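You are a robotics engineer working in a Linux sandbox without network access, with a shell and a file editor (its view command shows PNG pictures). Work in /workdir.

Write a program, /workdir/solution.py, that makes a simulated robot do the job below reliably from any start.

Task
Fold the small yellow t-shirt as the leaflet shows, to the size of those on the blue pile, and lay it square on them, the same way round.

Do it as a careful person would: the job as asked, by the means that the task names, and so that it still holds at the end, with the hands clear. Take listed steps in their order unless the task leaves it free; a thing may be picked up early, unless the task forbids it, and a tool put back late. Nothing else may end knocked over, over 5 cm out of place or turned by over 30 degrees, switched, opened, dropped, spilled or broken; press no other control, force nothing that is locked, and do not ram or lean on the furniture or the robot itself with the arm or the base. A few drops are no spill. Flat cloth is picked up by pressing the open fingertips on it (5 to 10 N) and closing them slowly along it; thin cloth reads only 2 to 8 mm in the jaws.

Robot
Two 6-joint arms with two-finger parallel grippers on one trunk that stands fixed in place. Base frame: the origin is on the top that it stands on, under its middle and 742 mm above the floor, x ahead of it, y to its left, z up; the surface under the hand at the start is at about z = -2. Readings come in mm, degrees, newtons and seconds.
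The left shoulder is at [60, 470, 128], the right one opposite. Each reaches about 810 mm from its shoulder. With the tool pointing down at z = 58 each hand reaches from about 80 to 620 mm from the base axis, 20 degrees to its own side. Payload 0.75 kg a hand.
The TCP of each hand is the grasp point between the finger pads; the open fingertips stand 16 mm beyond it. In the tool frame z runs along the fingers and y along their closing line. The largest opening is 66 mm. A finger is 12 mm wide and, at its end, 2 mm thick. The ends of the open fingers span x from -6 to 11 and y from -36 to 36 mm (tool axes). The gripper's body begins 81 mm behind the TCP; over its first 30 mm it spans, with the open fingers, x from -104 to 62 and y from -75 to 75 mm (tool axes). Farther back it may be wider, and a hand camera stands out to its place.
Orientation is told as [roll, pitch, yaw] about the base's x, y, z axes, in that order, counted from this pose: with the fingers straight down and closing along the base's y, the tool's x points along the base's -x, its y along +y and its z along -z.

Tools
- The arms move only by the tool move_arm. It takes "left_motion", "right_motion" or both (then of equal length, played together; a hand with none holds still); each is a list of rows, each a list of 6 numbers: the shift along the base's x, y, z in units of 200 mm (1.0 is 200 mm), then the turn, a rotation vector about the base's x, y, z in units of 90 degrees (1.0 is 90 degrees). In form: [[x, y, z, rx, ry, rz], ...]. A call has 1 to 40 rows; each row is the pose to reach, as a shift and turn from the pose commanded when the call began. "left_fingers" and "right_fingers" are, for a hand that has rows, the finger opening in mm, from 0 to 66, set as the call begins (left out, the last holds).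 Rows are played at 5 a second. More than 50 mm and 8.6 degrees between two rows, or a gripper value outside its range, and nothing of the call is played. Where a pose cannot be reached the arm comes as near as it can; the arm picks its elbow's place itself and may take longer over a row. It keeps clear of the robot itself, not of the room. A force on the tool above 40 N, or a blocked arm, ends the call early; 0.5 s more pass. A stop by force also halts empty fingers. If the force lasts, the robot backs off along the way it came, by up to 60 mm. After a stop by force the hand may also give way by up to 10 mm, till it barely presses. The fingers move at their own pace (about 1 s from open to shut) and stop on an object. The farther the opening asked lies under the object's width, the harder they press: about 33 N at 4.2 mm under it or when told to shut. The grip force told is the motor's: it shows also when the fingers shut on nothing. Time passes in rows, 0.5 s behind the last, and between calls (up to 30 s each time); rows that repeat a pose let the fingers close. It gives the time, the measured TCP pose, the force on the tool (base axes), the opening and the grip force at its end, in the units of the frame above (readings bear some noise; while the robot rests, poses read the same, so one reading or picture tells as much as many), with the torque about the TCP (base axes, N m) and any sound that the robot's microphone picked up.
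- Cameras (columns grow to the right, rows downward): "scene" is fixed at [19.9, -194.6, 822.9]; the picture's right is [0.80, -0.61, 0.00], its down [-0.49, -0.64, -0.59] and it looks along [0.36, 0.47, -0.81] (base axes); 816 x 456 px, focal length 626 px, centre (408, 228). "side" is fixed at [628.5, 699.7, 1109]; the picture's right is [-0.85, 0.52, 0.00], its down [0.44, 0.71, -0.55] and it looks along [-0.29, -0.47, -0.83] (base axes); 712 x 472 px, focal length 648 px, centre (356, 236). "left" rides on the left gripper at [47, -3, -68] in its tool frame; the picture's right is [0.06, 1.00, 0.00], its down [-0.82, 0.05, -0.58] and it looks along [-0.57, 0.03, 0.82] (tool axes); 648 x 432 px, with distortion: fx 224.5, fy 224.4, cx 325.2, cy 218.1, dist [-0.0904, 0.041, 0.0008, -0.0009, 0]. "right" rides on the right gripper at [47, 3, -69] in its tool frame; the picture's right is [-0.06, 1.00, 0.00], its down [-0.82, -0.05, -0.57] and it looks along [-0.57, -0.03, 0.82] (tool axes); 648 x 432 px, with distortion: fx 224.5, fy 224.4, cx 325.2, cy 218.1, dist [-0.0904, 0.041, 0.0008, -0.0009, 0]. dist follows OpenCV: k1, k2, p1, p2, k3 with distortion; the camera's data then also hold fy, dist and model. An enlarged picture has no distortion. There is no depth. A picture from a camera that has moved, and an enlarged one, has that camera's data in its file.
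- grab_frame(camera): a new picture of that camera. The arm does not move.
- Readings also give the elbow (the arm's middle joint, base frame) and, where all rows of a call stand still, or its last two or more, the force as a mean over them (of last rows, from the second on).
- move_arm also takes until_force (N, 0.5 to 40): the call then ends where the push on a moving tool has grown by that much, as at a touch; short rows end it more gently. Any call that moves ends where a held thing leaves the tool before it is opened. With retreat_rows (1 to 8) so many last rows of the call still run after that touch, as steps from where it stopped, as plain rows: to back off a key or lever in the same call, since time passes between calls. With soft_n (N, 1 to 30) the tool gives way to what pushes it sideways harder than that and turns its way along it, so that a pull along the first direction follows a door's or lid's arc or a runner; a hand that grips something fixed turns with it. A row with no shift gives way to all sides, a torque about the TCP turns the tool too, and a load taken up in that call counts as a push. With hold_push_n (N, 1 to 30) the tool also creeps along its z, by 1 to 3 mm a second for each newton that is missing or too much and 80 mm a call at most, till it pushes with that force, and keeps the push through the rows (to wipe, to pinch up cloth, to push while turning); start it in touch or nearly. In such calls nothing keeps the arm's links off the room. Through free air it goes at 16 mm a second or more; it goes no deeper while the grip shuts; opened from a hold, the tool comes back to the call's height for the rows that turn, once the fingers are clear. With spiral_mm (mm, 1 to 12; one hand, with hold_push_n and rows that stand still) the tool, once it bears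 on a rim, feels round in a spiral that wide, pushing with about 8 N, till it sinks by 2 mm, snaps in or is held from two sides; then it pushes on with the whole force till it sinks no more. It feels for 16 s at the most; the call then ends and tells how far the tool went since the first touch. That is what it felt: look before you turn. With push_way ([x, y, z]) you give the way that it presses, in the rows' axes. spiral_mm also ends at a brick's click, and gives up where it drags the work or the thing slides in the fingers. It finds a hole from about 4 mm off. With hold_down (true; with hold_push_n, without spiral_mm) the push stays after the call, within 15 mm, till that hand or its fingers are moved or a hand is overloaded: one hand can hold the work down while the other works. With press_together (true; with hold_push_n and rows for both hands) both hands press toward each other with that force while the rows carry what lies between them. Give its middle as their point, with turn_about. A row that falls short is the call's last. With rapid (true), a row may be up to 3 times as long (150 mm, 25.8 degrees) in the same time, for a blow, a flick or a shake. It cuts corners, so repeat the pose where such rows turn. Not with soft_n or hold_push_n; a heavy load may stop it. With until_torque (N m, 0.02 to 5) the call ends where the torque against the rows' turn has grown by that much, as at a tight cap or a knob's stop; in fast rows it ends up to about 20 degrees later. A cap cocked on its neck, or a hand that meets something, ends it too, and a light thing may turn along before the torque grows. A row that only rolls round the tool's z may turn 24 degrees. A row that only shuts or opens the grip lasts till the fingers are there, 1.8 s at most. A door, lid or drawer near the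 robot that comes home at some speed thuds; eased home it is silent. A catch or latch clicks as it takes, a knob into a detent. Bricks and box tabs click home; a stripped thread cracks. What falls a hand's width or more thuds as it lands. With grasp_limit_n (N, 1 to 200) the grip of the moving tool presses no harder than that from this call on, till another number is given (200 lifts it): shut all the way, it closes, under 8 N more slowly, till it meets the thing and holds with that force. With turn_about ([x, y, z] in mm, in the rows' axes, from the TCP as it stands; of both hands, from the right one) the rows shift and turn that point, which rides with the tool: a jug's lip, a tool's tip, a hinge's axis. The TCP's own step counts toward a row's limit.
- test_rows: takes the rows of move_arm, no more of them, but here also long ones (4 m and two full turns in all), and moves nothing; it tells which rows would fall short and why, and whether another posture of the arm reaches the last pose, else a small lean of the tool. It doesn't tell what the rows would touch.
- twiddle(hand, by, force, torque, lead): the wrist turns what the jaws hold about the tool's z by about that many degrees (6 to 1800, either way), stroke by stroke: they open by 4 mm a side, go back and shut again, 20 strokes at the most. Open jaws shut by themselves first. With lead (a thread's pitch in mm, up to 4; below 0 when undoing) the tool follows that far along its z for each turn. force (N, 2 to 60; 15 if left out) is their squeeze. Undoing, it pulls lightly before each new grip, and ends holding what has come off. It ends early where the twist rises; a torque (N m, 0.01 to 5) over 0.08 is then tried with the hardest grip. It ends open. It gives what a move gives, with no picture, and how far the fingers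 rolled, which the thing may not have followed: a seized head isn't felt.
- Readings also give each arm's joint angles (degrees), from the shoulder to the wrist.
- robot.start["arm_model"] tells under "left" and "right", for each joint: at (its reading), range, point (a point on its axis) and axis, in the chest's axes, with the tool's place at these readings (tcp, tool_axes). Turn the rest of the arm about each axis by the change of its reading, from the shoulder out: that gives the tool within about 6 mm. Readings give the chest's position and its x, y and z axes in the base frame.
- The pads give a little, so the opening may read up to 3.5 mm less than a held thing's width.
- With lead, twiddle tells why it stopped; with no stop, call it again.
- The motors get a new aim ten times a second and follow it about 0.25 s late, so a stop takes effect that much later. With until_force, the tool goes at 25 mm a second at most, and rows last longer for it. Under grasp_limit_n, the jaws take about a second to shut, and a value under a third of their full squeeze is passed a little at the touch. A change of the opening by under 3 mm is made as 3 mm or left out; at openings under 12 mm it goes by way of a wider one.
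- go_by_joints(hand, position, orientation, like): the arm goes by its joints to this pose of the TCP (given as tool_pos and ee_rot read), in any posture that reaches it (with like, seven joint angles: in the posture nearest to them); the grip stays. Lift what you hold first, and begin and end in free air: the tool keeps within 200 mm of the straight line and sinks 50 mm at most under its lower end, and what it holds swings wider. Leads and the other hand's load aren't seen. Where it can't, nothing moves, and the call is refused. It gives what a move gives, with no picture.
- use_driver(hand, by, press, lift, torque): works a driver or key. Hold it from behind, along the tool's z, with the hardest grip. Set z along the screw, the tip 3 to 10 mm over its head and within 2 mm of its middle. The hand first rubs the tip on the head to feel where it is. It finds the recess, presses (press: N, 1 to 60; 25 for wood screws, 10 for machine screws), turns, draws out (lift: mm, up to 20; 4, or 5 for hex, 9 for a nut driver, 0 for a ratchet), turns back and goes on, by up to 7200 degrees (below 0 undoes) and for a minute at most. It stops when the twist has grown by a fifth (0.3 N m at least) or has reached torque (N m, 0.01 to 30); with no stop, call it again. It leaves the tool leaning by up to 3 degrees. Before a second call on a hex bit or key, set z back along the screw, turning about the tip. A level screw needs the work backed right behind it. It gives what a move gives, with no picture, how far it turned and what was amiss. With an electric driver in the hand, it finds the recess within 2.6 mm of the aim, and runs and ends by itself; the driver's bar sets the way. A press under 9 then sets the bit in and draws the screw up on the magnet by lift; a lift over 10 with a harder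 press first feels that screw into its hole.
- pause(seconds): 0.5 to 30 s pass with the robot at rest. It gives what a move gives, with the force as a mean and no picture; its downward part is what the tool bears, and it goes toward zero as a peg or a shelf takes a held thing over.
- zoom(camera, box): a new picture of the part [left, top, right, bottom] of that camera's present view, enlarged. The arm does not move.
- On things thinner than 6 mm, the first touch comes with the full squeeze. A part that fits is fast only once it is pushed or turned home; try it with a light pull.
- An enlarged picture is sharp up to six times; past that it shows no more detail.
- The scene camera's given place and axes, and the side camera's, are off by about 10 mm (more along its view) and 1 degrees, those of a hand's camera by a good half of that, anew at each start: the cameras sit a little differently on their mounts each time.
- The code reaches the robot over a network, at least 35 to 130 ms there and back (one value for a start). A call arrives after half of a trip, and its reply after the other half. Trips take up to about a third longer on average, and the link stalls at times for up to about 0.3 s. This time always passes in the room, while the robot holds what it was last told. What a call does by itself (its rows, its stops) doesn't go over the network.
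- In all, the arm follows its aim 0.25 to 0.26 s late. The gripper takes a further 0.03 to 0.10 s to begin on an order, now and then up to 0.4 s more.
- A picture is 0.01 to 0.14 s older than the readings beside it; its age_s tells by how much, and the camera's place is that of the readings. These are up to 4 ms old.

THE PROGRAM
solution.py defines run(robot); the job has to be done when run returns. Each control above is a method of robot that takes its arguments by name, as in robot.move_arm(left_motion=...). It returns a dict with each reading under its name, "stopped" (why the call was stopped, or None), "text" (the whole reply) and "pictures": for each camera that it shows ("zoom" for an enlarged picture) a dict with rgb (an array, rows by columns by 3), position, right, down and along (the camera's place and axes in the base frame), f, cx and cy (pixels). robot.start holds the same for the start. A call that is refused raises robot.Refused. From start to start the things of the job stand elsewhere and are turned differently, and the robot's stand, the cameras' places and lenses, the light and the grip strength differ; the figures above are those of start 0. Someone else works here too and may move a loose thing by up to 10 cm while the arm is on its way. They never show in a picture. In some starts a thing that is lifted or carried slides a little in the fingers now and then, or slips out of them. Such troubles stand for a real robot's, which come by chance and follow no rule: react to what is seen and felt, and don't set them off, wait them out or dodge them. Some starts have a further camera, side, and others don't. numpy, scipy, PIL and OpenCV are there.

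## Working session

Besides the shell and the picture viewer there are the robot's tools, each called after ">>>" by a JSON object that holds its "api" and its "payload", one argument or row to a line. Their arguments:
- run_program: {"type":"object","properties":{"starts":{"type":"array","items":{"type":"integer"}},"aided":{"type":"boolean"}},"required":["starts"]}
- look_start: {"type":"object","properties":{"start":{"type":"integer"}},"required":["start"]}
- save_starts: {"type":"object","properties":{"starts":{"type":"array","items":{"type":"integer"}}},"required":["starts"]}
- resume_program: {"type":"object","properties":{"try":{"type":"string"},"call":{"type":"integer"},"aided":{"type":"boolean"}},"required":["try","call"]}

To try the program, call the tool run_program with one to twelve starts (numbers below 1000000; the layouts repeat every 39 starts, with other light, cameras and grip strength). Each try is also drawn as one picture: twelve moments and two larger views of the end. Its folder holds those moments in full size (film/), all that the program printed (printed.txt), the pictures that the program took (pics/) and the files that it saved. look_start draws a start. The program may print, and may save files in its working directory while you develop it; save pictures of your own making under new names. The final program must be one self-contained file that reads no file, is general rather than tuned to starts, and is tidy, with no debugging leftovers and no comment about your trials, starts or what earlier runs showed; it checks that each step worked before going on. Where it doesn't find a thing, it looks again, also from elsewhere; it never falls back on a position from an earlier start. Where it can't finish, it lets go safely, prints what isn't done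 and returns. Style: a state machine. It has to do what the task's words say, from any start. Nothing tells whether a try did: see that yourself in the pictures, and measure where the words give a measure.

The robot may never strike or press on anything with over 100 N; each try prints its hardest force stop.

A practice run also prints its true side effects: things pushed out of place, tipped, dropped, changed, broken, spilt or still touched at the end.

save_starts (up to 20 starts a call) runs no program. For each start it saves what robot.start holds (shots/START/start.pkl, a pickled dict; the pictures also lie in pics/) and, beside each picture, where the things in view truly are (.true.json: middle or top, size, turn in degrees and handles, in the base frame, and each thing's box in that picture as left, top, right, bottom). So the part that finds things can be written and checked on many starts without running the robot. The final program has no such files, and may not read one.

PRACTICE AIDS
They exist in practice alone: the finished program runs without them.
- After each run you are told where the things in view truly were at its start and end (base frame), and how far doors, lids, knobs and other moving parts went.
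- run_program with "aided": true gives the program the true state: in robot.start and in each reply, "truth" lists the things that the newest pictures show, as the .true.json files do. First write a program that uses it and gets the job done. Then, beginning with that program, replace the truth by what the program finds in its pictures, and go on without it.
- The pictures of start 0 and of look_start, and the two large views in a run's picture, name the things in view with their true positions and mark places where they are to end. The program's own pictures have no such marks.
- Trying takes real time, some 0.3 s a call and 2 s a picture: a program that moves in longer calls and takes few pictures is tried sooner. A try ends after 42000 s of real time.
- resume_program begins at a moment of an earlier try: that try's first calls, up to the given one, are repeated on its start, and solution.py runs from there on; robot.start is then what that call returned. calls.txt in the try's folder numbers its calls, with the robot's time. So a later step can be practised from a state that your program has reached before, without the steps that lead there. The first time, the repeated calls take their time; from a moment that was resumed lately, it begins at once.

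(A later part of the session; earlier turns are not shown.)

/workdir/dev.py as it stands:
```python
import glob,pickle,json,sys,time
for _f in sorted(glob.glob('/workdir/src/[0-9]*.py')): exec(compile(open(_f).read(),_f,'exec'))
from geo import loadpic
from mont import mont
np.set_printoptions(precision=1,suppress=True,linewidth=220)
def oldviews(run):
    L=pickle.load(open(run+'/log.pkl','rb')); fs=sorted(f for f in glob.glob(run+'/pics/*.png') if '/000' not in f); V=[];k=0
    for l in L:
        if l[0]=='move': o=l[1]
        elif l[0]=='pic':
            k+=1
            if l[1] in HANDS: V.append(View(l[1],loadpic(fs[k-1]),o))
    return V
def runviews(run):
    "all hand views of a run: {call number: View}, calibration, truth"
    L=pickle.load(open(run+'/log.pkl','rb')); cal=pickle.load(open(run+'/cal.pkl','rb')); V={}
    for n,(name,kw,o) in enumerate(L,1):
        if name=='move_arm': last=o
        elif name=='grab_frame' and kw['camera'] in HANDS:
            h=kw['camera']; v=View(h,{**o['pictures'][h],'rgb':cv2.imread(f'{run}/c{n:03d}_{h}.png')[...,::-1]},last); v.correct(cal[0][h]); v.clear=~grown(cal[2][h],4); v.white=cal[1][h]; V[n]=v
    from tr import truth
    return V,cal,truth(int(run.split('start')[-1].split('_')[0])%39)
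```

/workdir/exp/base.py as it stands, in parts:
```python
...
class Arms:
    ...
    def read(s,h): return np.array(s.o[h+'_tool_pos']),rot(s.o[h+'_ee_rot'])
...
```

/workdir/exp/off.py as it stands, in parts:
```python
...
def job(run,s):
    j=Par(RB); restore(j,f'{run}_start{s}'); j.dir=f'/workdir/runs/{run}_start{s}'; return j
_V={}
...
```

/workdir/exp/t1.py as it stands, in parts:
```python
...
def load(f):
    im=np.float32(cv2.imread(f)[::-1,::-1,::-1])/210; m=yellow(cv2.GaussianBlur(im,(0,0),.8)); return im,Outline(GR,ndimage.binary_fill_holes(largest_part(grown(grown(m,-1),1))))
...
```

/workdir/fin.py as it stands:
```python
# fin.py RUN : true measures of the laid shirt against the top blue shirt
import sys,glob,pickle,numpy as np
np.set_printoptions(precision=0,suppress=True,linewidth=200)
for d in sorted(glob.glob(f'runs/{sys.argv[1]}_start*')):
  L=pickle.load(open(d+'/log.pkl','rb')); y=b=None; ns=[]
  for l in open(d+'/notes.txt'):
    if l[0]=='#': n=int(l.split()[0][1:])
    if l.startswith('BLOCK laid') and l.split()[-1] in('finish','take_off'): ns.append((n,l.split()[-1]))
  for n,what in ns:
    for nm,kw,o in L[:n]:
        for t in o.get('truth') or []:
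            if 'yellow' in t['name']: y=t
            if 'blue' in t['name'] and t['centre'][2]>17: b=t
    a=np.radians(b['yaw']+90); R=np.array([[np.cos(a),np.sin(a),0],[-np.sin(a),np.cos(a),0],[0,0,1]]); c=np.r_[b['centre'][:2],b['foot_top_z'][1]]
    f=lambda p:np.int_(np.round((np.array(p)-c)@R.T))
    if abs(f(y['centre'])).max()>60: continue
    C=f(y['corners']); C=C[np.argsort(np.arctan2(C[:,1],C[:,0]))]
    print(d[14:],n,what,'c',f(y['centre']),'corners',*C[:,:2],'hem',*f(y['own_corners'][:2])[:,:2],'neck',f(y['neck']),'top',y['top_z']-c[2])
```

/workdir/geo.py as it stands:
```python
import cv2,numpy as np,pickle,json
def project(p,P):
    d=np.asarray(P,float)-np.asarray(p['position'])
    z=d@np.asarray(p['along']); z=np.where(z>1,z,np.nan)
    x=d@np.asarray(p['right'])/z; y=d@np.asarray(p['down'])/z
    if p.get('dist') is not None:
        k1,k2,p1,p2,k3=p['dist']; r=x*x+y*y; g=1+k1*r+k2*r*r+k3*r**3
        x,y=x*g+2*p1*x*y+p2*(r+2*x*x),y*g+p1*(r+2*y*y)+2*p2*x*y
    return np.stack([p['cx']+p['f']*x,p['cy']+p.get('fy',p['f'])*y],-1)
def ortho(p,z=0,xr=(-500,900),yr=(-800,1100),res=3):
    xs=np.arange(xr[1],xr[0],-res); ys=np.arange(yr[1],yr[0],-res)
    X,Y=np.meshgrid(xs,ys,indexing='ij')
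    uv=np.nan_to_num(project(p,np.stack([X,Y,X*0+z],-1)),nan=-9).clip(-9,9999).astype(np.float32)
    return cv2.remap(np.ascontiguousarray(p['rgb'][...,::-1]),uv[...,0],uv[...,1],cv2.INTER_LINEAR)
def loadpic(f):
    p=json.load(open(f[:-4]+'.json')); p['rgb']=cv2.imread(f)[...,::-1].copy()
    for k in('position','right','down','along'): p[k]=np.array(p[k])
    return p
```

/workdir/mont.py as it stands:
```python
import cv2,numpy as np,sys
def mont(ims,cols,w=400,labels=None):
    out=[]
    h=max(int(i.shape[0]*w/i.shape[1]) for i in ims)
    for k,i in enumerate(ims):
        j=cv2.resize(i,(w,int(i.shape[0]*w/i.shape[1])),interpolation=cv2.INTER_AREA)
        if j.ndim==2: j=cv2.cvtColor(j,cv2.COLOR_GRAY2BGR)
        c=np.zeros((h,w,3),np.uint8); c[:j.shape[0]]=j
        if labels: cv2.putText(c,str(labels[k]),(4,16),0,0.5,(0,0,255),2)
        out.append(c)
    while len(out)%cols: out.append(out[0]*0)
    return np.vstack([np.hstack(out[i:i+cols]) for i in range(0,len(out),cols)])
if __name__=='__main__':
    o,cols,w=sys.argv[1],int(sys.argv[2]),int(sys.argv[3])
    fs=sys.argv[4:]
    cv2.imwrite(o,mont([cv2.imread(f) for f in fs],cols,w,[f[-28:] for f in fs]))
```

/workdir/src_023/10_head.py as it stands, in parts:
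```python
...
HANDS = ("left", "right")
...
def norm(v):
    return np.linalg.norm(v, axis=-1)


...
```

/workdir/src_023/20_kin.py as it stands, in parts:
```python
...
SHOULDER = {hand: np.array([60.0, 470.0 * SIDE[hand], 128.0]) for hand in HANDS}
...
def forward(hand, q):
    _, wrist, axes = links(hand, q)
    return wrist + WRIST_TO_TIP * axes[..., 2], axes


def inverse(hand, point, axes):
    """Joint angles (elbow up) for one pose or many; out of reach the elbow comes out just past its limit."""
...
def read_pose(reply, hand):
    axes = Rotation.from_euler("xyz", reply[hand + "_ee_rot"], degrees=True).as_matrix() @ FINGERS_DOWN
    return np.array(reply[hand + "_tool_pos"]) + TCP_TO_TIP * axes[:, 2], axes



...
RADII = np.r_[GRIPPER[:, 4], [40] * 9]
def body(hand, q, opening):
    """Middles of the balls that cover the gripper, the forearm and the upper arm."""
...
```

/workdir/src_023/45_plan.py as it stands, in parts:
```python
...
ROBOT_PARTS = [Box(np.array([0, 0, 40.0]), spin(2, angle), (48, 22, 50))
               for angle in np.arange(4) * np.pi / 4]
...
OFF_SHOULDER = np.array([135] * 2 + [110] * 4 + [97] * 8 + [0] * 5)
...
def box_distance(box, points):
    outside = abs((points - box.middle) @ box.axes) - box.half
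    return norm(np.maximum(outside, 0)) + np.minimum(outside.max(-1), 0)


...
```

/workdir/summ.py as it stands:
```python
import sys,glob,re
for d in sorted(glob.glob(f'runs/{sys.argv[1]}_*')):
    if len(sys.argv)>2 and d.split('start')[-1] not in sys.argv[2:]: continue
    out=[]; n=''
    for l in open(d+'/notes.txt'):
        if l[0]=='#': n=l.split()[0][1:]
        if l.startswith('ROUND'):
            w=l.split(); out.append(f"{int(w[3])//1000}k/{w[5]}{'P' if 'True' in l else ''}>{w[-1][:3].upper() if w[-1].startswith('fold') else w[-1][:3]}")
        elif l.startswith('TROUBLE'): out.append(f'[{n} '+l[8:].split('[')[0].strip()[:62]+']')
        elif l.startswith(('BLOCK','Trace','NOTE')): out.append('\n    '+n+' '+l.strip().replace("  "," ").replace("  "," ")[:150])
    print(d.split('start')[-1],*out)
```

>>> {"api": "run_program", "payload": {
  "starts": [1406,1413,1420,1438,1404,1435,1412,1422,1426,1430,1414,1428],
  "aided": true
}}

```text
start 1406: the program ran to its end; ended at 545 s after 543 calls; force stops 0; side effects: kid tee is still touched; picture: runs/023_start1406/film.png
truly, at the start (base frame, mm): small yellow t-shirt middle [124.0, -120.0, 18.0], its own corners (two of the hem, then the upper outer ends) [[179.0, -112.0, -1.0], [119.0, -124.0, -2.0], [110.0, -51.0, -3.0], [135.0, -243.0, -2.0]], the middle of its top edge [71.0, -141.0, -2.0], 22% lying open; folded blue t-shirt middle [212.0, 209.0, 27.0], turned 82.0 degrees; folded blue t-shirt middle [215.0, 220.0, 6.0], turned 80.0 degrees
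truly, at the end (base frame, mm): small yellow t-shirt middle [107.0, 206.0, 30.0], its own corners (two of the hem, then the upper outer ends) [[259.0, 66.0, -2.0], [151.0, 78.0, -2.0], [29.0, 199.0, -3.0], [93.0, 120.0, 62.0]], the middle of its top edge [40.0, 334.0, 30.0], 35% lying open; folded blue t-shirt middle [212.0, 209.0, 27.0], turned 82.0 degrees; folded blue t-shirt middle [215.0, 220.0, 6.0], turned 80.0 degrees
look_around: the pile is not found
look_around: the pile is not found
take_off: the left hand did not get there
assess: the pile is not found
assess: the pile is not found
assess: the pile is not found
assess: the pile is not found
assess: the pile is not found
assess: the pile is not found
assess: the pile is not found
Not done: the shirt is not folded neatly

start 1413: the program ran to its end; ended at 427 s after 307 calls; force stops 0; side effects: none; picture: runs/023_start1413/film.png
truly, at the start (base frame, mm): small yellow t-shirt middle [87.0, -149.0, 13.0], its own corners (two of the hem, then the upper outer ends) [[140.0, -133.0, -5.0], [82.0, -154.0, -7.0], [63.0, -83.0, -7.0], [115.0, -269.0, -7.0]], the middle of its top edge [37.0, -178.0, -7.0], 22% lying open; folded blue t-shirt middle [193.0, 184.0, 23.0], turned 114.0 degrees; folded blue t-shirt middle [191.0, 193.0, 2.0], turned 111.0 degrees
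truly, at the end (base frame, mm): small yellow t-shirt middle [252.0, -197.0, -2.0], its own corners (two of the hem, then the upper outer ends) [[140.0, -27.0, -7.0], [398.0, 37.0, -1.0], [142.0, -147.0, 1.0], [127.0, -359.0, -7.0]], the middle of its top edge [239.0, -389.0, 3.0], 56% lying open; folded blue t-shirt middle [193.0, 184.0, 23.0], turned 114.0 degrees; folded blue t-shirt middle [191.0, 193.0, 2.0], turned 111.0 degrees
spread_by_ends: the left hand did not get there
Not done: the shirt is not spread out

start 1420: the program ran to its end; ended at 413 s after 277 calls; force stops 0; side effects: none; picture: runs/023_start1420/film.png
truly, at the start (base frame, mm): small yellow t-shirt middle [138.0, -112.0, 13.0], its own corners (two of the hem, then the upper outer ends) [[192.0, -101.0, -6.0], [132.0, -117.0, -7.0], [120.0, -44.0, -8.0], [154.0, -234.0, -7.0]], the middle of its top edge [85.0, -136.0, -7.0], 22% lying open; folded blue t-shirt middle [154.0, 226.0, 22.0], turned 62.0 degrees; folded blue t-shirt middle [160.0, 227.0, 1.0], turned 60.0 degrees
truly, at the end (base frame, mm): small yellow t-shirt middle [332.0, -148.0, 4.0], its own corners (two of the hem, then the upper outer ends) [[252.0, -37.0, -2.0], [410.0, 72.0, -7.0], [224.0, -198.0, 2.0], [223.0, -198.0, -8.0]], the middle of its top edge [319.0, -326.0, -7.0], 33% lying open; folded blue t-shirt middle [154.0, 226.0, 22.0], turned 62.0 degrees; folded blue t-shirt middle [160.0, 227.0, 1.0], turned 60.0 degrees
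fold_hem: the fingers feel nothing under them
Not done: the shirt is not spread out

start 1438: the program ran to its end; ended at 418 s after 288 calls; force stops 0; side effects: none; picture: runs/023_start1438/film.png
truly, at the start (base frame, mm): small yellow t-shirt middle [185.0, -98.0, 22.0], its own corners (two of the hem, then the upper outer ends) [[226.0, -62.0, 3.0], [182.0, -105.0, 1.0], [135.0, -48.0, 1.0], [259.0, -196.0, 1.0]], the middle of its top edge [151.0, -145.0, 2.0], 22% lying open; folded blue t-shirt middle [255.0, 143.0, 31.0], turned 92.0 degrees; folded blue t-shirt middle [256.0, 155.0, 10.0], turned 89.0 degrees
truly, at the end (base frame, mm): small yellow t-shirt middle [370.0, -137.0, 8.0], its own corners (two of the hem, then the upper outer ends) [[253.0, -101.0, 11.0], [431.0, 115.0, 11.0], [185.0, -52.0, 3.0], [465.0, -388.0, 14.0]], the middle of its top edge [297.0, -269.0, 2.0], 55% lying open; folded blue t-shirt middle [255.0, 143.0, 31.0], turned 92.0 degrees; folded blue t-shirt middle [256.0, 155.0, 10.0], turned 89.0 degrees
Not done: the shirt is not spread out

start 1404: the program ran to its end; ended at 411 s after 278 calls; force stops 0; side effects: none; picture: runs/023_start1404/film.png
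truly, at the start (base frame, mm): small yellow t-shirt middle [314.0, 142.0, 20.0], its own corners (two of the hem, then the upper outer ends) [[269.0, 108.0, 1.0], [317.0, 148.0, 0.0], [359.0, 88.0, -1.0], [247.0, 245.0, -1.0]], the middle of its top edge [351.0, 186.0, 0.0], 22% lying open; folded blue t-shirt middle [251.0, -131.0, 29.0], turned -92.0 degrees; folded blue t-shirt middle [249.0, -141.0, 8.0], turned -95.0 degrees
truly, at the end (base frame, mm): small yellow t-shirt middle [220.0, 303.0, 11.0], its own corners (two of the hem, then the upper outer ends) [[344.0, 204.0, 1.0], [120.0, 40.0, 1.0], [327.0, 309.0, 3.0], [230.0, 495.0, 25.0]], the middle of its top edge [247.0, 458.0, 0.0], 41% lying open; folded blue t-shirt middle [251.0, -131.0, 29.0], turned -93.0 degrees; folded blue t-shirt middle [249.0, -142.0, 8.0], turned -95.0 degrees
Not done: the shirt is not spread out

start 1435: the program ran to its end; ended at 418 s after 297 calls; force stops 0; side effects: none; picture: runs/023_start1435/film.png
truly, at the start (base frame, mm): small yellow t-shirt middle [190.0, 87.0, 19.0], its own corners (two of the hem, then the upper outer ends) [[142.0, 60.0, 0.0], [194.0, 93.0, -2.0], [228.0, 28.0, -2.0], [137.0, 198.0, -2.0]], the middle of its top edge [233.0, 126.0, -1.0], 22% lying open; folded blue t-shirt middle [171.0, -151.0, 28.0], turned -96.0 degrees; folded blue t-shirt middle [169.0, -165.0, 7.0], turned -98.0 degrees; leaflet middle [574.0, 99.0, 129.0], turned -97.0 degrees
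truly, at the end (base frame, mm): small yellow t-shirt middle [231.0, 253.0, 5.0], its own corners (two of the hem, then the upper outer ends) [[128.0, 44.0, 12.0], [315.0, 184.0, 8.0], [226.0, 518.0, 3.0], [331.0, 87.0, 4.0]], the middle of its top edge [366.0, 342.0, -1.0], 56% lying open; folded blue t-shirt middle [171.0, -151.0, 28.0], turned -96.0 degrees; folded blue t-shirt middle [169.0, -165.0, 7.0], turned -98.0 degrees
spread_by_ends: the fingers feel nothing under them
Not done: the shirt is not spread out

start 1412: the program ran to its end; ended at 421 s after 304 calls; force stops 0; side effects: none; picture: runs/023_start1412/film.png
truly, at the start (base frame, mm): small yellow t-shirt middle [208.0, 214.0, 18.0], its own corners (two of the hem, then the upper outer ends) [[154.0, 201.0, 0.0], [213.0, 219.0, -2.0], [228.0, 147.0, -2.0], [188.0, 335.0, -2.0]], the middle of its top edge [260.0, 239.0, -2.0], 22% lying open; folded blue t-shirt middle [280.0, -120.0, 28.0], turned -74.0 degrees; folded blue t-shirt middle [283.0, -122.0, 7.0], turned -77.0 degrees; leaflet middle [617.0, 196.0, 129.0], turned -97.0 degrees
truly, at the end (base frame, mm): small yellow t-shirt middle [312.0, 239.0, 13.0], its own corners (two of the hem, then the upper outer ends) [[382.0, 192.0, 6.0], [468.0, 316.0, 29.0], [243.0, 158.0, 8.0], [253.0, 134.0, -2.0]], the middle of its top edge [173.0, 207.0, 4.0], 37% lying open; folded blue t-shirt middle [280.0, -120.0, 28.0], turned -74.0 degrees; folded blue t-shirt middle [283.0, -122.0, 7.0], turned -77.0 degrees; leaflet middle [617.0, 196.0, 129.0], turned -97.0 degrees
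spread_by_ends: the right hand did not get there
spread_by_ends: the fingers feel nothing under them
spread_by_ends: the left hand did not get there
spread_by_ends: the fingers feel nothing under them
Not done: the shirt is not spread out

start 1422: the program ran to its end; ended at 588 s after 427 calls; force stops 0; side effects: none; picture: runs/023_start1422/film.png
truly, at the start (base frame, mm): small yellow t-shirt middle [248.0, 63.0, 15.0], its own corners (two of the hem, then the upper outer ends) [[207.0, 25.0, -4.0], [250.0, 70.0, -5.0], [299.0, 15.0, -6.0], [169.0, 158.0, -5.0]], the middle of its top edge [280.0, 111.0, -5.0], 21% lying open; folded blue t-shirt middle [120.0, -227.0, 24.0], turned -69.0 degrees; folded blue t-shirt middle [122.0, -232.0, 3.0], turned -72.0 degrees; leaflet middle [599.0, -2.0, 126.0], turned -78.0 degrees
truly, at the end (base frame, mm): small yellow t-shirt middle [276.0, 261.0, 10.0], its own corners (two of the hem, then the upper outer ends) [[352.0, 113.0, 6.0], [270.0, 53.0, -3.0], [337.0, 152.0, 12.0], [312.0, 332.0, 11.0]], the middle of its top edge [322.0, 405.0, 0.0], 34% lying open; folded blue t-shirt middle [137.0, -218.0, 24.0], turned -67.0 degrees; folded blue t-shirt middle [129.0, -232.0, 3.0], turned -70.0 degrees
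Not done: the shirt is not folded neatly

start 1426: the program ran to its end; ended at 436 s after 275 calls; force stops 0; side effects: none; picture: runs/023_start1426/film.png
truly, at the start (base frame, mm): small yellow t-shirt middle [285.0, -15.0, 14.0], its own corners (two of the hem, then the upper outer ends) [[230.0, -24.0, -4.0], [291.0, -11.0, -6.0], [300.0, -84.0, -6.0], [273.0, 107.0, -6.0]], the middle of its top edge [339.0, 7.0, -5.0], 22% lying open; folded blue t-shirt middle [173.0, -243.0, 24.0], turned -121.0 degrees; folded blue t-shirt middle [166.0, -244.0, 3.0], turned -123.0 degrees; leaflet middle [575.0, -11.0, 125.0], turned -114.0 degrees
truly, at the end (base frame, mm): small yellow t-shirt middle [275.0, 177.0, -1.0], its own corners (two of the hem, then the upper outer ends) [[515.0, 274.0, 4.0], [426.0, -16.0, -6.0], [120.0, -33.0, -4.0], [241.0, 440.0, -1.0]], the middle of its top edge [262.0, 180.0, -6.0], 74% lying open; folded blue t-shirt middle [173.0, -244.0, 24.0], turned -122.0 degrees; folded blue t-shirt middle [167.0, -245.0, 3.0], turned -124.0 degrees
Not done: the shirt is not spread out

start 1430: the program ran to its end; ended at 352 s after 237 calls; force stops 0; side effects: none; picture: runs/023_start1430/film.png
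truly, at the start (base frame, mm): small yellow t-shirt middle [314.0, 30.0, 14.0], its own corners (two of the hem, then the upper outer ends) [[263.0, 6.0, -5.0], [318.0, 36.0, -6.0], [348.0, -31.0, -7.0], [267.0, 144.0, -6.0]], the middle of its top edge [359.0, 66.0, -6.0], 22% lying open; leaflet middle [590.0, 99.0, 125.0], turned -92.0 degrees; folded blue t-shirt middle [162.0, -206.0, 23.0], turned -88.0 degrees; folded blue t-shirt middle [163.0, -213.0, 2.0], turned -90.0 degrees
truly, at the end (base frame, mm): small yellow t-shirt middle [304.0, 297.0, 9.0], its own corners (two of the hem, then the upper outer ends) [[400.0, 403.0, 0.0], [306.0, 282.0, -7.0], [338.0, 174.0, -7.0], [334.0, 351.0, 12.0]], the middle of its top edge [394.0, 361.0, -6.0], 30% lying open; folded blue t-shirt middle [163.0, -201.0, 23.0], turned -85.0 degrees; folded blue t-shirt middle [165.0, -207.0, 2.0], turned -88.0 degrees
The shirt lies folded on the pile.

start 1414: the program ran to its end; ended at 454 s after 283 calls; force stops 0; side effects: none; picture: runs/023_start1414/film.png
truly, at the start (base frame, mm): small yellow t-shirt middle [186.0, 46.0, 19.0], its own corners (two of the hem, then the upper outer ends) [[131.0, 35.0, 1.0], [191.0, 51.0, -1.0], [204.0, -22.0, -1.0], [169.0, 168.0, -1.0]], the middle of its top edge [238.0, 70.0, 0.0], 22% lying open; leaflet middle [491.0, 193.0, 130.0], turned -68.0 degrees; folded blue t-shirt middle [42.0, -217.0, 29.0], turned -101.0 degrees; folded blue t-shirt middle [38.0, -226.0, 8.0], turned -104.0 degrees
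truly, at the end (base frame, mm): small yellow t-shirt middle [137.0, 106.0, 14.0], its own corners (two of the hem, then the upper outer ends) [[266.0, 125.0, 1.0], [189.0, -176.0, 1.0], [167.0, 148.0, 21.0], [119.0, 308.0, 1.0]], the middle of its top edge [120.0, 253.0, 20.0], 34% lying open; leaflet middle [489.0, 195.0, 130.0], turned -71.0 degrees; folded blue t-shirt middle [42.0, -217.0, 29.0], turned -101.0 degrees; folded blue t-shirt middle [38.0, -226.0, 8.0], turned -104.0 degrees
Not done: the shirt is not spread out

start 1428: the program ran to its end; ended at 395 s after 278 calls; force stops 0; side effects: none; picture: runs/023_start1428/film.png
truly, at the start (base frame, mm): small yellow t-shirt middle [140.0, 145.0, 21.0], its own corners (two of the hem, then the upper outer ends) [[86.0, 130.0, 2.0], [145.0, 150.0, 0.0], [163.0, 79.0, 0.0], [114.0, 266.0, 0.0]], the middle of its top edge [191.0, 173.0, 1.0], 22% lying open
truly, at the end (base frame, mm): small yellow t-shirt middle [41.0, -204.0, 55.0], its own corners (two of the hem, then the upper outer ends) [[143.0, -179.0, 46.0], [120.0, -286.0, 46.0], [94.0, -274.0, 53.0], [49.0, -166.0, 52.0]], the middle of its top edge [145.0, -199.0, 43.0], 25% lying open; folded blue t-shirt middle [52.0, -195.0, 30.0], turned -98.0 degrees; folded blue t-shirt middle [50.0, -209.0, 9.0], turned -100.0 degrees
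The shirt lies folded on the pile.
```

```bash
cd /workdir; python3 summ.py 023 | grep -v "slide\|NOTE pile" | cut -c1-330; python3 fin.py 023
```

```text
1404 
    124 NOTE side [1] [88 92 93 90 90 93 96] [-157 -162 -165 -161 -187 -201 -162] [ -3 430] neck -14.0 
    134 NOTE side [1] [87 85 89 89 89 84 84] [-157 -154 -157 -159 -241 -219 -158] [ -3 437] neck None 
    149 NOTE side [ 1 -1] [81 81 86 87 88 88 87] [ -84 -85 -86 -87 -137 -115 -90] [ -9 436] neck None 
    165 NOTE side [ 1 -1] [73 75 81 82 86 87 86] [-81 -80 -83 -83 -84 -85 -91] [ -3 437] neck None 
    178 NOTE side [ 1 -1] [75 77 83 83 84 85 87] [-77 -78 -83 -84 -83 -84 -92] [ -4 428] neck -24.0 
    195 BLOCK packet [319 164] -175.4 [223 175 3 6] carry_to_pile 
    209 BLOCK laid [ 1 -8] 2.1 [211 185 0 5] collar 10 [ 239 -133 -2] [ 251 -131 -2] [ 249 -141 -5] [51] uncurl 
    218 BLOCK laid [ 1 -6] 1.5 [211 187 1 5] collar 20 [ 238 -132 -1] [ 251 -131 -2] [ 249 -141 -5] [38] take_off 
1406 [24 look_around the pile is not found] [50 look_around the pile is not found] 
    152 NOTE side [1] [87 81 77 79 80 81 81] [-141 -142 -143 -147 -207 -184 -137] [ -2 426] neck 16.0 
    162 NOTE side [1] [77 78 81 84 81 82 82] [-142 -146 -147 -148 -213 -197 -145] [ -4 407] neck None 
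    177 NOTE side [ 1 -1] [65 70 78 86 87 89 91] [-82 -83 -85 -85 -85 -88 -90] [ -3 409] neck None 
    187 NOTE side [ 1 -1] [69 74 77 85 88 89 90] [-72 -79 -84 -86 -87 -89 -89] [ -4 405] neck None 
    204 BLOCK packet [180 -42] -9.2 [243 179 4 6] carry_to_pile 
    217 BLOCK laid [ 5 174] -58.0 [318 155 19 36] collar 42 [219 209 171] [212 209 172] [215 220 170] [56] take_off [228 take_off the left hand did not get there] [276 assess the pile is not found] [320 assess the pile is not found] [364 assess the pile is not found] [408 assess the pile is not found] [452 assess the pile is not
1412 
1413 
    115 NOTE side [1] [80 85 86 85 84 84 83] [-146 -151 -152 -150 -180 -174 -146] [-13 430] neck 16.0 
    129 NOTE side [1] [70 80 84 82 81 82 84] [-141 -149 -149 -148 -189 -192 -149] [ -6 418] neck None 
    148 NOTE side [ 1 -1] [76 84 89 89 89 90 91] [ -76 -67 -74 -89 -90 -100 -103] [ -7 423] neck 22.0 71k/0.0>spr [159 spread_by_ends the left hand did not get there] 71k/0.0>spr 73k/0.75>str 51k/0.0>spr 99k/0.51>spr 106k/0.97>lay 136k/0.91P>tur 60k/0.09>spr 89k/0.42P>spr 81k/0.7>fin
1414 
    122 NOTE side [1] [85 86 86 89 87 87 88] [-151 -152 -156 -158 -214 -207 -176] [ -2 440] neck -16.0 
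    130 NOTE side [1] [89 85 88 89 87 88 90] [-156 -153 -158 -160 -224 -244 -175] [ -4 440] neck -14.0 
    142 NOTE side [ 1 -1] [88 84 88 90 90 90 88] [-87 -89 -89 -89 -87 -90 -90] [ -7 433] neck -16.0 
    149 NOTE side [ 1 -1] [81 84 88 91 89 90 89] [-92 -88 -88 -88 -89 -94 -94] [ -3 432] neck -20.0 
    167 BLOCK packet [317 105] 171.4 [228 176 3 4] carry_to_pile 
    182 BLOCK laid [ 8 18] -8.3 [203 186 16 20] collar 24 [ 45 -216 -12] [ 42 -217 -11] [ 38 -226 -14] [63] uncurl 
    195 BLOCK laid [ 6 16] -7.4 [206 187 17 20] collar 20 [ 47 -216 -12] [ 42 -217 -12] [ 38 -226 -14] [62] take_off 
1420 
    134 NOTE side [1] [79 83 83 83 82 82 81] [-152 -149 -148 -146 -193 -177 -149] [ -3 423] neck None 
    147 NOTE side [1] [77 84 85 85 84 84 78] [-154 -151 -149 -148 -200 -204 -159] [ -2 416] neck None 
    166 NOTE side [ 1 -1] [75 83 86 89 90 89 80] [-65 -65 -82 -87 -90 -95 -99] [ -3 407] neck None 
    179 NOTE side [ 1 -1] [73 81 87 92 92 90 85] [ -73 -70 -83 -90 -92 -99 -102] [ -3 410] neck None [197 fold_hem the fingers feel nothing under them] 70k/0.0>spr 61k/0.36>spr 68k/0.56>spr 48k/0.16>spr 42k/0.0>fin
1422 
    113 NOTE side [1] [81 86 87 86 86 86 84] [-161 -154 -155 -155 -199 -183 -157] [ -3 432] neck -4.0 
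    126 NOTE side [1] [83 86 86 87 88 85 83] [-156 -155 -157 -157 -221 -197 -157] [ -1 435] neck -16.0 
    143 NOTE side [ 1 -1] [83 85 86 87 90 89 88] [-79 -83 -86 -88 -87 -93 -95] [ -3 435] neck -14.0 
    156 NOTE side [ 1 -1] [80 86 88 89 88 90 90] [-78 -79 -88 -87 -88 -91 -86] [ -3 426] neck None 
    172 BLOCK packet [322 139] 175.5 [226 182 3 7] carry_to_pile 
    187 BLOCK laid [-10 -9] 4.0 [208 189 3 5] collar 2 [ 129 -225 19] [ 128 -223 18] [ 127 -228 16] [45] uncurl 
    194 BLOCK laid [-11 -9] 3.0 [209 187 1 3] collar 4 [ 129 -225 18] [ 128 -223 18] [ 127 -228 16] [44] square_up 
    210 BLOCK laid [-12 -6] 1.8 [211 185 3 6] collar 12 [ 136 -222 18] [ 136 -221 18] [ 135 -226 17] [44] square_up 
    229 BLOCK laid [-16 -7] 2.1 [213 184 3 7] collar 2 [ 143 -218 19] [ 143 -218 19] [ 142 -224 18] [41] square_up 
    247 BLOCK laid [-16 -6] 1.8 [213 185 3 7] collar -8 [ 148 -216 19] [ 149 -216 20] [ 147 -223 19] [42] take_off 
    320 NOTE side [1] [80 86 86 83 85 87 86] [-148 -150 -153 -153 -195 -187 -164] [ -9 426] neck 2.0 
    333 NOTE side [1] [91 87 81 79 88 88 88] [-150 -154 -156 -156 -215 -235 -176] [ -6 431] neck -6.0 
    351 NOTE side [ 1 -1] [88 85 81 82 92 95 94] [-84 -85 -86 -87 -86 -87 -85] [ -6 434] neck 4.0 
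    364 NOTE side [ 1 -1] [86 87 86 85 89 94 96] [-83 -82 -86 -88 -88 -90 -82] [ -8 420] neck 8.0 
    380 BLOCK packet [319 133] 174.8 [223 185 4 2] carry_to_pile 
    398 BLOCK laid [1 0] -0.5 [211 195 3 7] collar 14 [ 134 -221 25] [ 137 -216 23] [ 129 -230 20] [53] uncurl 
    406 BLOCK laid [2 0] -1.3 [213 196 3 8] collar 4 [ 133 -220 25] [ 138 -216 23] [ 129 -231 20] [54] take_off 
1426 
    128 NOTE side [1] [87 87 87 85 85 87 89] [-146 -154 -154 -154 -198 -182 -157] [ -6 423] neck -6.0 
    141 NOTE side [1] [88 87 86 86 86 86 87] [-145 -153 -154 -155 -200 -184 -157] [ -5 430] neck None 
    158 NOTE side [ 1 -1] [82 84 83 86 85 83 81] [-84 -84 -84 -83 -86 -96 -98] [ -3 422] neck None 
    175 BLOCK packet [312 104] -153.5 [219 175 4 4] carry_to_pile 
    188 BLOCK laid [-38 -45] 11.2 [259 177 14 24] collar -16 [ 173 -245 -28] [ 173 -243 -31] [ 166 -244 -33] [61] take_off 
1428 
    144 NOTE side [1] [80 87 87 89 88 88 89] [-152 -154 -157 -159 -188 -190 -158] [ -7 430] neck 0.0 
    157 NOTE side [1] [85 88 91 89 88 92 92] [-155 -157 -159 -160 -215 -242 -173] [ -8 432] neck -4.0 
    174 NOTE side [ 1 -1] [82 85 87 87 86 87 87] [-82 -88 -86 -84 -86 -89 -88] [ -4 432] neck -4.0 
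    188 NOTE side [ 1 -1] [82 85 86 87 85 87 90] [-81 -86 -87 -84 -86 -88 -88] [ -2 426] neck 2.0 
    204 BLOCK packet [329 124] 169.5 [230 180 5 4] carry_to_pile 
    221 BLOCK laid [ 2 -16] 6.2 [221 184 2 5] collar 16 [ 49 -202 -6] [ 52 -195 -8] [ 50 -209 -10] [51] uncurl 
    231 BLOCK laid [ 1 -14] 4.4 [215 183 1 4] collar 16 [ 51 -203 -6] [ 52 -196 -8] [ 50 -209 -10] [50] square_up 
    248 BLOCK laid [ 0 -2] 0.1 [213 184 3 9] collar 18 [ 47 -201 -7] [ 52 -195 -8] [ 50 -209 -10] [47] finish
1430 
    123 NOTE side [1] [86 86 84 83 84 86 87] [-148 -153 -152 -155 -200 -195 -155] [ -7 423] neck 0.0 
    134 NOTE side [1] [84 84 84 83 83 86 85] [-147 -152 -154 -159 -221 -236 -166] [ -4 436] neck None 
    149 NOTE side [ 1 -1] [89 86 82 81 83 79 95] [-80 -85 -86 -82 -76 -68 -65] [ -9 407] neck 4.0 
    162 NOTE side [ 1 -1] [84 86 85 83 83 83 83] [-84 -84 -87 -84 -82 -81 -75] [ -3 423] neck None 
    178 BLOCK packet [318 98] 172.3 [222 175 2 7] carry_to_pile 
    192 BLOCK laid [ 0 -18] 7.6 [206 181 3 6] collar 20 [ 154 -210 4] [ 162 -206 2] [ 163 -213 0] [44] uncurl 
    201 BLOCK laid [ 0 -16] 5.9 [209 181 4 6] collar 16 [ 153 -210 6] [ 162 -206 2] [ 163 -213 0] [40] square_up 
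    218 BLOCK laid [ 0 -4] 1.9 [208 180 6 9] collar 18 [ 152 -211 6] [ 162 -206 2] [ 163 -213 0] [38] finish 
1435 
    138 NOTE side [1] [89 91 90 87 89 91 94] [-163 -163 -162 -160 -214 -203 -178] [ -5 437] neck -6.0 
    151 NOTE side [1] [89 88 87 86 87 89 89] [-156 -155 -157 -163 -220 -216 -174] [ -3 437] neck -16.0 
    170 NOTE side [ 1 -1] [89 91 94 92 91 92 92] [-88 -91 -93 -93 -90 -92 -98] [ -6 437] neck -12.0 
    177 NOTE side [ 1 -1] [90 92 95 94 92 91 87] [-90 -93 -94 -94 -89 -91 -93] [ -5 430] neck None 
    195 BLOCK packet [325 196] -172.3 [233 190 2 2] assess 43k/0.93>str 55k/0.0>spr 57k/0.63>spr [248 spread_by_ends the fingers feel nothing under them] 57k/0.62>spr 101k/0.72>spr 83k/0.53>fin
1438 
    114 NOTE side [1] [74 83 81 83 83 82 79] [-152 -148 -148 -148 -191 -201 -151] [ -4 425] neck 12.0 
    127 NOTE side [1] [70 84 84 84 84 82 83] [-154 -150 -150 -148 -199 -226 -147] [ -6 424] neck None 
    145 NOTE side [ 1 -1] [71 85 89 92 92 91 89] [ -68 -61 -86 -91 -92 -97 -100] [ -3 421] neck 12.0 
    156 NOTE side [ 1 -1] [74 91 92 91 92 92 92] [-71 -60 -89 -92 -91 -94 -94] [ -9 417] neck None 
    176 BLOCK packet [184 -56] -12.5 [234 188 4 10] carry_to_pile 
    189 BLOCK laid [ 0 -1] 2.3 [212 197 4 7] collar 14 [257 141 184] [255 143 182] [256 155 179] [63] uncurl 
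    196 BLOCK laid [ 0 -2] 2.1 [225 196 4 7] collar -16 [256 138 184] [255 143 182] [256 155 179] [42] take_off 
1404 218 take_off c [-17  -8  13] corners [-111  -92] [ 86 -93] [89 82] [-117   75] hem [81  5] [ 80 -40] neck [86 19 15] top 34.0
1406 217 take_off c [-36  49   3] corners [-39 -67] [ 74 -84] [-89 237] [-152  151] hem [-89 237] [-19 188] neck [ 42 -12  36] top 49.0
1414 195 take_off c [-18  13  21] corners [-77 -77] [ 96 -86] [92 83] [-98  98] hem [88 45] [-32  24] neck [88 20  2] top 56.0
1422 247 take_off c [-35  -3  12] corners [-120  -88] [ 88 -83] [62 91] [-130   78] hem [66 25] [ 47 -33] neck [60  7  6] top 36.0
1422 406 take_off c [-28  -2  13] corners [-104 -100] [ 88 -89] [67 97] [-119   90] hem [68 42] [ 74 -39] neck [71  4  7] top 48.0
1426 188 take_off c [-39 -33  15] corners [-145  -96] [102 -71] [83 92] [-133   33] hem [94 38] [ 81 -19] neck [  4 -79  27] top 55.0
1428 248 finish c [-10 -10  15] corners [-107  -88] [ 94 -98] [85 86] [-109   72] hem [88 29] [ 80 -81] neck [93  9  3] top 39.0
1430 218 finish c [-12 -10  12] corners [-97 -99] [100 -90] [ 78 101] [-123   60] hem [92 50] [ 86 -33] neck [75 12  6] top 32.0
1438 196 take_off c [-7 -4 14] corners [ -84 -106] [115 -76] [81 97] [-109   89] hem [72 93] [ 88 -22] neck [104  -8   2] top 37.0
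```

```bash
cd /workdir && cat > rounds.py <<'E'
import sys,glob,re
for d in sorted(sum((glob.glob(f'runs/{r}_*') for r in sys.argv[1:]),[])):
    out=[]; n=''
    for l in open(d+'/notes.txt'):
        if l[0]=='#': n=l.split()[0][1:]
        if l.startswith('ROUND'):
            w=l.split(); out.append(f"{n}:{int(w[3])//1000}k/{w[5]}{'P' if 'True' in l else ''}>{w[-1][:3].upper() if w[-1].startswith('fold') else w[-1][:3]+'S'*('sleeves' in l)}")
        elif l.startswith('TROUBLE'): out.append(f'[{n} '+l[8:].split('[')[0].strip()[:52]+']')
    print(d.split('start')[-1],*out)
E
python3 rounds.py 023 | cut -c1-520; grep -h -B3 "TROUBLE.*\(get there\|nothing under\)" runs/023_start{1412,1413,1420,1435,1406}/notes.txt | cut -c1-260
```

```text
1404 38:30k/0.0>str 51:61k/0.0>spr 68:93k/0.51P>spr 91:105k/0.98>lay 108:133k/0.98>FOL 236:47k/0.04>spr 255:76k/0.58>spr 277:56k/0.57>fin
1406 [24 look_around the pile is not found] [50 look_around the pile is not found] 89:30k/0.0>str 102:62k/0.0>spr 119:108k/0.9>lay 136:138k/0.98>FOL [228 take_off the left hand did not get there] [276 assess the pile is not found] [320 assess the pile is not found] [364 assess the pile is not found] [408 assess the pile is not found] [452 assess the pile is not found] [496 assess the pile is not found] [540 assess the pile is not found]
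1412 40:28k/0.0>str 55:67k/0.0P>spr [57 spread_by_ends the right hand did not get there] 65:67k/0.0P>spr [83 spread_by_ends the fingers feel nothing under them] 91:68k/0.0P>str 105:71k/0.11>spr 122:98k/0.46>spr 141:108k/0.97>lay 158:129k/0.97P>tur 171:66k/0.15>str 181:62k/0.13>spr 205:92k/0.5>spr 225:101k/0.97>lay 242:131k/0.97P>tur 254:56k/0.11>spr [256 spread_by_ends the left hand did not get there] 264:56k/0.2>spr [282 spread_by_ends the fingers feel nothing under them] 290:57k/0.07>str 303:51k/0.46>fin
1413 44:31k/0.0>str 58:66k/0.02P>spr 77:102k/0.91>lay 97:141k/0.94>FOL 157:71k/0.0>spr [159 spread_by_ends the left hand did not get there] 170:71k/0.0>spr 185:73k/0.75>str 197:51k/0.0>spr 217:99k/0.51>spr 235:106k/0.97>lay 254:136k/0.91P>tur 266:60k/0.09>spr 287:89k/0.42P>spr 306:81k/0.7>fin
1414 53:30k/0.0>str 66:70k/0.0>spr 79:101k/0.44P>spr 95:107k/0.95>lay 109:138k/0.97>FOL 213:52k/0.0P>spr 227:80k/0.68>spr 242:55k/0.62>spr 257:47k/0.66>fin
1420 43:27k/0.0>str 56:54k/0.0>spr 77:94k/0.1P>spr 98:105k/0.98>lay 117:137k/0.97>FOL [197 fold_hem the fingers feel nothing under them] 208:70k/0.0>spr 225:61k/0.36>spr 242:68k/0.56>spr 258:48k/0.16>spr 276:42k/0.0>fin
1422 36:30k/0.0>str 50:67k/0.0P>spr 77:103k/0.98>lay 95:134k/0.92>FOL 265:58k/0.08>spr 282:83k/0.8>lay 302:127k/0.93>FOL 426:48k/0.01>fin
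1426 38:29k/0.0>str 51:59k/0.0P>spr 75:71k/0.0>spr 94:104k/0.94>lay 111:134k/0.97>FOL 208:48k/0.0>str 220:48k/0.01>spr 237:105k/0.97P>tur 249:46k/0.25>spr 274:105k/0.98>fin
1428 51:30k/0.0>str 67:58k/0.0>spr 86:95k/0.63P>spr 108:108k/0.92>lay 126:135k/0.92>FOL
1430 38:29k/0.0>str 51:47k/0.0>spr 69:70k/0.07>spr 89:105k/0.96>lay 105:134k/0.97>FOL 236:35k/0.62>fin
1435 44:29k/0.0>str 57:50k/0.0>spr 78:86k/0.08P>spr 102:109k/0.95>lay 120:142k/0.93>FOL 198:43k/0.93>str 210:55k/0.0>spr 230:57k/0.63>spr [248 spread_by_ends the fingers feel nothing under them] 256:57k/0.62>spr 278:101k/0.72>spr 296:83k/0.53>fin
1438 38:29k/0.0>str 50:53k/0.0>spr 71:106k/0.98>ass 77:104k/0.97>lay 95:132k/0.88>FOL 214:56k/0.0>spr 231:78k/0.57>spr 252:69k/0.63>spr 269:97k/0.76>spr 287:78k/0.03>fin
#56 71.1s/300 rows 11 l:[466 345  41] F[0.6 0.3 1.6] w35.9/0 r:[ 71 124  29] F[-0.6  0.4  0.9] w35.9/0 
#57 71.9s/301 rows 4 l:[468 340  18] F[-4.   1.5  0.3] w35.9/0 r:[ 71 125  21] F[1.  2.1 0.2] w35.9/0 
   !! right hand out of reach, approached as far as the arm can: row 1 (row 1: the arm would meet the robot's body; short by 8.0 mm and 0.0 degrees)
TROUBLE spread_by_ends the right hand did not get there 
--
   !! right hand out of reach, approached as far as the arm can: row 1 (row 1: the arm would meet the robot's body; short by 6.0 mm and 0.0 degrees)
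#83 96.3s/439 rows 1 r:[ 70 131   1] F[-0.1 -2.   2.1] w35.9/0 
   !! right hand out of reach, approached as far as the arm can: row 1 (row 1: the arm would meet the robot's body; short by 5.0 mm and 0.0 degrees)
TROUBLE spread_by_ends the fingers feel nothing under them 
--
   !! right hand out of reach, approached as far as the arm can: row 12 (row 12: the arm would meet the robot's body; short by 34.0 mm and 1.0 degrees)
#256 367.5s/2434 rows 5 l:[493 331  22] F[-2.7  0.5 -0.2] w35.9/0 r:[114 166  63] F[ 0.8 -2.8 -0.5] w35.9/0 
   !! right hand out of reach, approached as far as the arm can: row 1 (row 1: the arm would meet the robot's body; short by 22.0 mm and 1.0 degrees)
TROUBLE spread_by_ends the left hand did not get there 
--
   !! right hand out of reach, approached as far as the arm can: row 1 (row 1: the arm would meet the robot's body; short by 6.0 mm and 0.0 degrees)
#282 391.6s/2644 rows 1 r:[117 174   6] F[-0.4 -1.2  1.4] w35.9/0 
   !! right hand out of reach, approached as far as the arm can: row 1 (row 1: the arm would meet the robot's body; short by 5.0 mm and 0.0 degrees)
TROUBLE spread_by_ends the fingers feel nothing under them 
--
   !! left hand out of reach, approached as far as the arm can: row 7 (row 7: the arm would meet the robot's body; short by 15.0 mm and 0.0 degrees)
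#159 202.7s/1471 rows 4 l:[76 16 29] F[ 0.6 -1.8  0.8] w36.0/0 r:[ 362 -264    8] F[ 0.6 -0.1  1.2] w36.0/0 
   !! left hand out of reach, approached as far as the arm can: row 1 (row 1: the arm would meet the robot's body; short by 20.0 mm and 0.0 degrees)
TROUBLE spread_by_ends the left hand did not get there 
--
   !! right hand out of reach, approached as far as the arm can: row 1 (row 1: the arm would meet the robot's body; short by 4.0 mm and 0.0 degrees)
#197 271.4s/1803 rows 1 r:[ 49 -59  16] F[0.  2.4 1.5] w32.0/0 
   !! right hand out of reach, approached as far as the arm can: row 1 (row 1: the arm would meet the robot's body; short by 4.0 mm and 0.0 degrees)
TROUBLE fold_hem the fingers feel nothing under them 
--
#246 341.5s/2555 rows 1 l:[231 502  -2] F[-0.5 -0.2  1.8] w36.0/0 
#247 342.3s/2567 rows 1 l:[231 502  -2] F[0.3 0.3 1.4] w36.0/0 
#248 343.1s/2577 rows 1 l:[231 502  -2] F[-0.1  0.3  2.1] w36.0/0 
TROUBLE spread_by_ends the fingers feel nothing under them 
--
#227 300.3s/2108 rows 1 l:[173 284  42] F[2.  0.3 7. ] w3.8/33 
#228 308.1s/2211 rows 36 l:[ 18 353  70] F[ 0.2 -1.1  0.6] w3.5/34 
   !! left hand out of reach, approached as far as the arm can: row 36 (row 36: the arm would meet the robot's body; short by 31.0 mm and 8.0 degrees)
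TROUBLE take_off the left hand did not get there 
```

```bash
cd /workdir && cat > exp/b1.py <<'E'
exec(open('/workdir/dev.py').read())
import pickle,glob,re
names='f1 f2 m1 m2 u1 u2 s1 s2 cam b1 b2 mot mid wri e0 e1 e2 e3 e4 up1 up2 up3 up4'.split()
ev=[]; ok=[]
for d in sorted(glob.glob('runs/01[0-9]_start*')+glob.glob('runs/02*_start*')):
  try: L=pickle.load(open(f'{d}/log.pkl','rb'))
  except: continue
  last=None
  for n,(nm,kw,o) in enumerate(L):
    if nm!='move_arm': continue
    ls=[l for l in o['text'].split('\n') if "robot's body" in l]
    for h in HANDS:
      q=inverse(h,*read_pose(o,h)); l=[l for l in ls if l.startswith(h)]
      if l:
        if last is None or n-last>3: ev.append((d[5:],n+1,h,q,o[h+'_gripper_width']))
        last=n
      elif h+'_motion' in kw: ok.append((h,q,o[h+'_gripper_width']))
pickle.dump((ev,ok),open('exp/body.pkl','wb'))
for d,n,h,q,w in ev:
    B=body(h,q,w)[:-4]; D=np.array([box_distance(b,B)-RADII[:-4] for b in ROBOT_PARTS]); i,k=np.unravel_index(D.argmin(),D.shape); p,A=forward(h,q)
    r=norm(B[:,:2])-RADII[:-4]; j=r.argmin()
    print(d,n,h[0],np.int_(p),np.int_(100*A[:,2]),'part',i,names[k],np.int_(B[k]),int(D[i,k]),'| axis',names[j],np.int_(B[j]),int(r[j]),'| sh',int((norm(B-SHOULDER[h])-OFF_SHOULDER-RADII[:-4]).min()))
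E
python3 exp/b1.py
```

```text
010_start1031 88 l [51 28 39] [-44 -26 -85] part 0 f1 [60 30 46] 5 | axis b2 [ 53  15 188] 23 | sh 248
016_start1210 132 l [ 47 -13  50] [-64   7 -75] part 0 f1 [55  6 58] -1 | axis f1 [55  6 58] 47 | sh 265
016_start1224 59 l [ 75 366  90] [-19  55 -80] part 7 f1 [ 80 363  99] 11 | axis b2 [112 230 142] 224 | sh -31
016_start1224 94 l [ 74 364  90] [-35  46 -80] part 7 f1 [ 80 364  99] 10 | axis b2 [154 248 142] 259 | sh -32
016_start1224 125 l [ 74 361  87] [-24  52 -81] part 7 f1 [ 79 359  96] 15 | axis b2 [127 231 140] 231 | sh -27
016_start1224 135 l [112 336 164] [-21  -7 -97] part 7 f1 [121 372 169] 6 | axis s2 [123 294 277] 289 | sh -21
020_start1287 157 l [231 435   5] [ -4 -21 -97] part 7 s2 [186 472 112] 21 | axis b2 [208 387 145] 407 | sh 0
020_start1295 69 l [242 480   2] [  3   2 -99] part 7 s1 [187 465 110] 22 | axis e0 [ 23 468 431] 429 | sh 2
020_start1299 194 l [129 370  55] [-23  51 -82] part 7 cam [139 359 157] 2 | axis b2 [168 237 112] 257 | sh -7
020_start1299 207 l [122 366  55] [-30  51 -80] part 7 f1 [143 371  63] 6 | axis b2 [178 237 107] 263 | sh -3
020_start1299 220 l [128 369  57] [-22  55 -80] part 7 cam [139 355 159] 7 | axis b2 [161 233 110] 250 | sh -8
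020_start1303 55 r [ 210 -448   57] [ -8 -13 -98] part 8 s1 [ 179 -401  165] 14 | axis s1 [ 179 -401  165] 409 | sh 7
020_start1303 64 r [ 212 -445   50] [ -9 -15 -98] part 8 s1 [ 181 -396  157] 16 | axis s1 [ 181 -396  157] 406 | sh 11
020_start1303 286 r [ 43 208  42] [ 14  56 -81] part 4 e4 [ 18  28 230] -9 | axis e4 [ 18  28 230] -6 | sh 265
020_start1306 103 l [177 393  90] [-48 -40 -77] part 7 f2 [169 414  97] 25 | axis b1 [199 393 238] 408 | sh -17
021_start1342 155 r [ 36 211  45] [  8  63 -76] part 4 e4 [ 22  17 227] -6 | axis e4 [ 22  17 227] -11 | sh 265
023_start1406 228 l [ 18 352  69] [ 12  61 -78] part 7 f2 [ 12 349  79] 25 | axis wri [ -7 221 239] 179 | sh -6
023_start1406 232 l [ 22 356  59] [-16  57 -80] part 7 b2 [ 86 345 194] 19 | axis wri [ 57 232 232] 197 | sh -4
023_start1412 57 r [ 71 125  20] [ 26  11 -95] part 4 e4 [ 17  40 234] -8 | axis e3 [ 22 -18 241] -10 | sh 265
023_start1412 67 r [ 68 129   6] [ 25  11 -95] part 4 e4 [ 17  46 221] -11 | axis e3 [ 22 -12 228] -14 | sh 265
023_start1412 255 r [113 164  62] [ 48  31 -81] part 4 e4 [ 14  36 245] -8 | axis e3 [ 20 -22 251] -9 | sh 265
023_start1412 265 r [109 168  43] [ 43  35 -82] part 4 e4 [ 20  33 232] -7 | axis e3 [ 24 -25 243] -4 | sh 265
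023_start1413 158 l [80 18 46] [-33  32 -88] part 0 f2 [67  2 57] 10 | axis f2 [67  2 57] 58 | sh 265
023_start1413 171 l [82 22 49] [-32  49 -80] part 0 f2 [66  8 59] 9 | axis f2 [66  8 59] 58 | sh 265
023_start1413 218 l [71 25 48] [-40  42 -80] part 0 f2 [58  8 58] 1 | axis f2 [58  8 58] 49 | sh 265
023_start1420 180 r [ 51 -62  39] [ 11  34 -93] part 3 m1 [ 24 -71  77] 6 | axis b1 [ 45 -29 185] 20 | sh 213
023_start1435 231 l [222 502  51] [  0  -5 -99] part 7 s1 [172 525 159] 7 | axis e0 [-26 445 420] 406 | sh 2
```

```bash
cd /workdir && cat > os.py.txt <<'E'
E
rm os.py.txt; cat > om.py <<'E'
# om.py RUN COLS W start/n,n ... : mosaics
import sys,cv2,numpy as np,os,glob
run,cols,W=sys.argv[1],int(sys.argv[2]),int(sys.argv[3]); ims=[]
for a in sys.argv[4:]:
    s,ns=a.split('/'); d=f'runs/{run}_start{s}'; have=sorted(int(f.split('/o')[-1][:-4]) for f in glob.glob(d+'/o[0-9]*.png'))
    ns=[n for n in have if int(ns.split('-')[0])<=n<=int(ns.split('-')[1])] if '-' in ns else map(int,ns.split(','))
    for n in ns:
        im=cv2.imread(f'{d}/o{n:03d}.png'); im=cv2.resize(im,(W,W*440//620),interpolation=cv2.INTER_AREA); cv2.putText(im,f'{s}/{n}',(2,12),0,.45,(0,0,255),1); ims.append(im)
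while len(ims)%cols: ims.append(ims[0]*0)
cv2.imwrite(os.environ.get('O','v/a.png'),np.vstack([np.hstack(ims[i:i+cols]) for i in range(0,len(ims),cols)]))
E
python3 om.py 023 6 250 1420/208-276 1414/213 1438/214-287 1414/227 1435/198-296 1404/236-277 1414/242,257 1426/208
```

```text
(no output)
```

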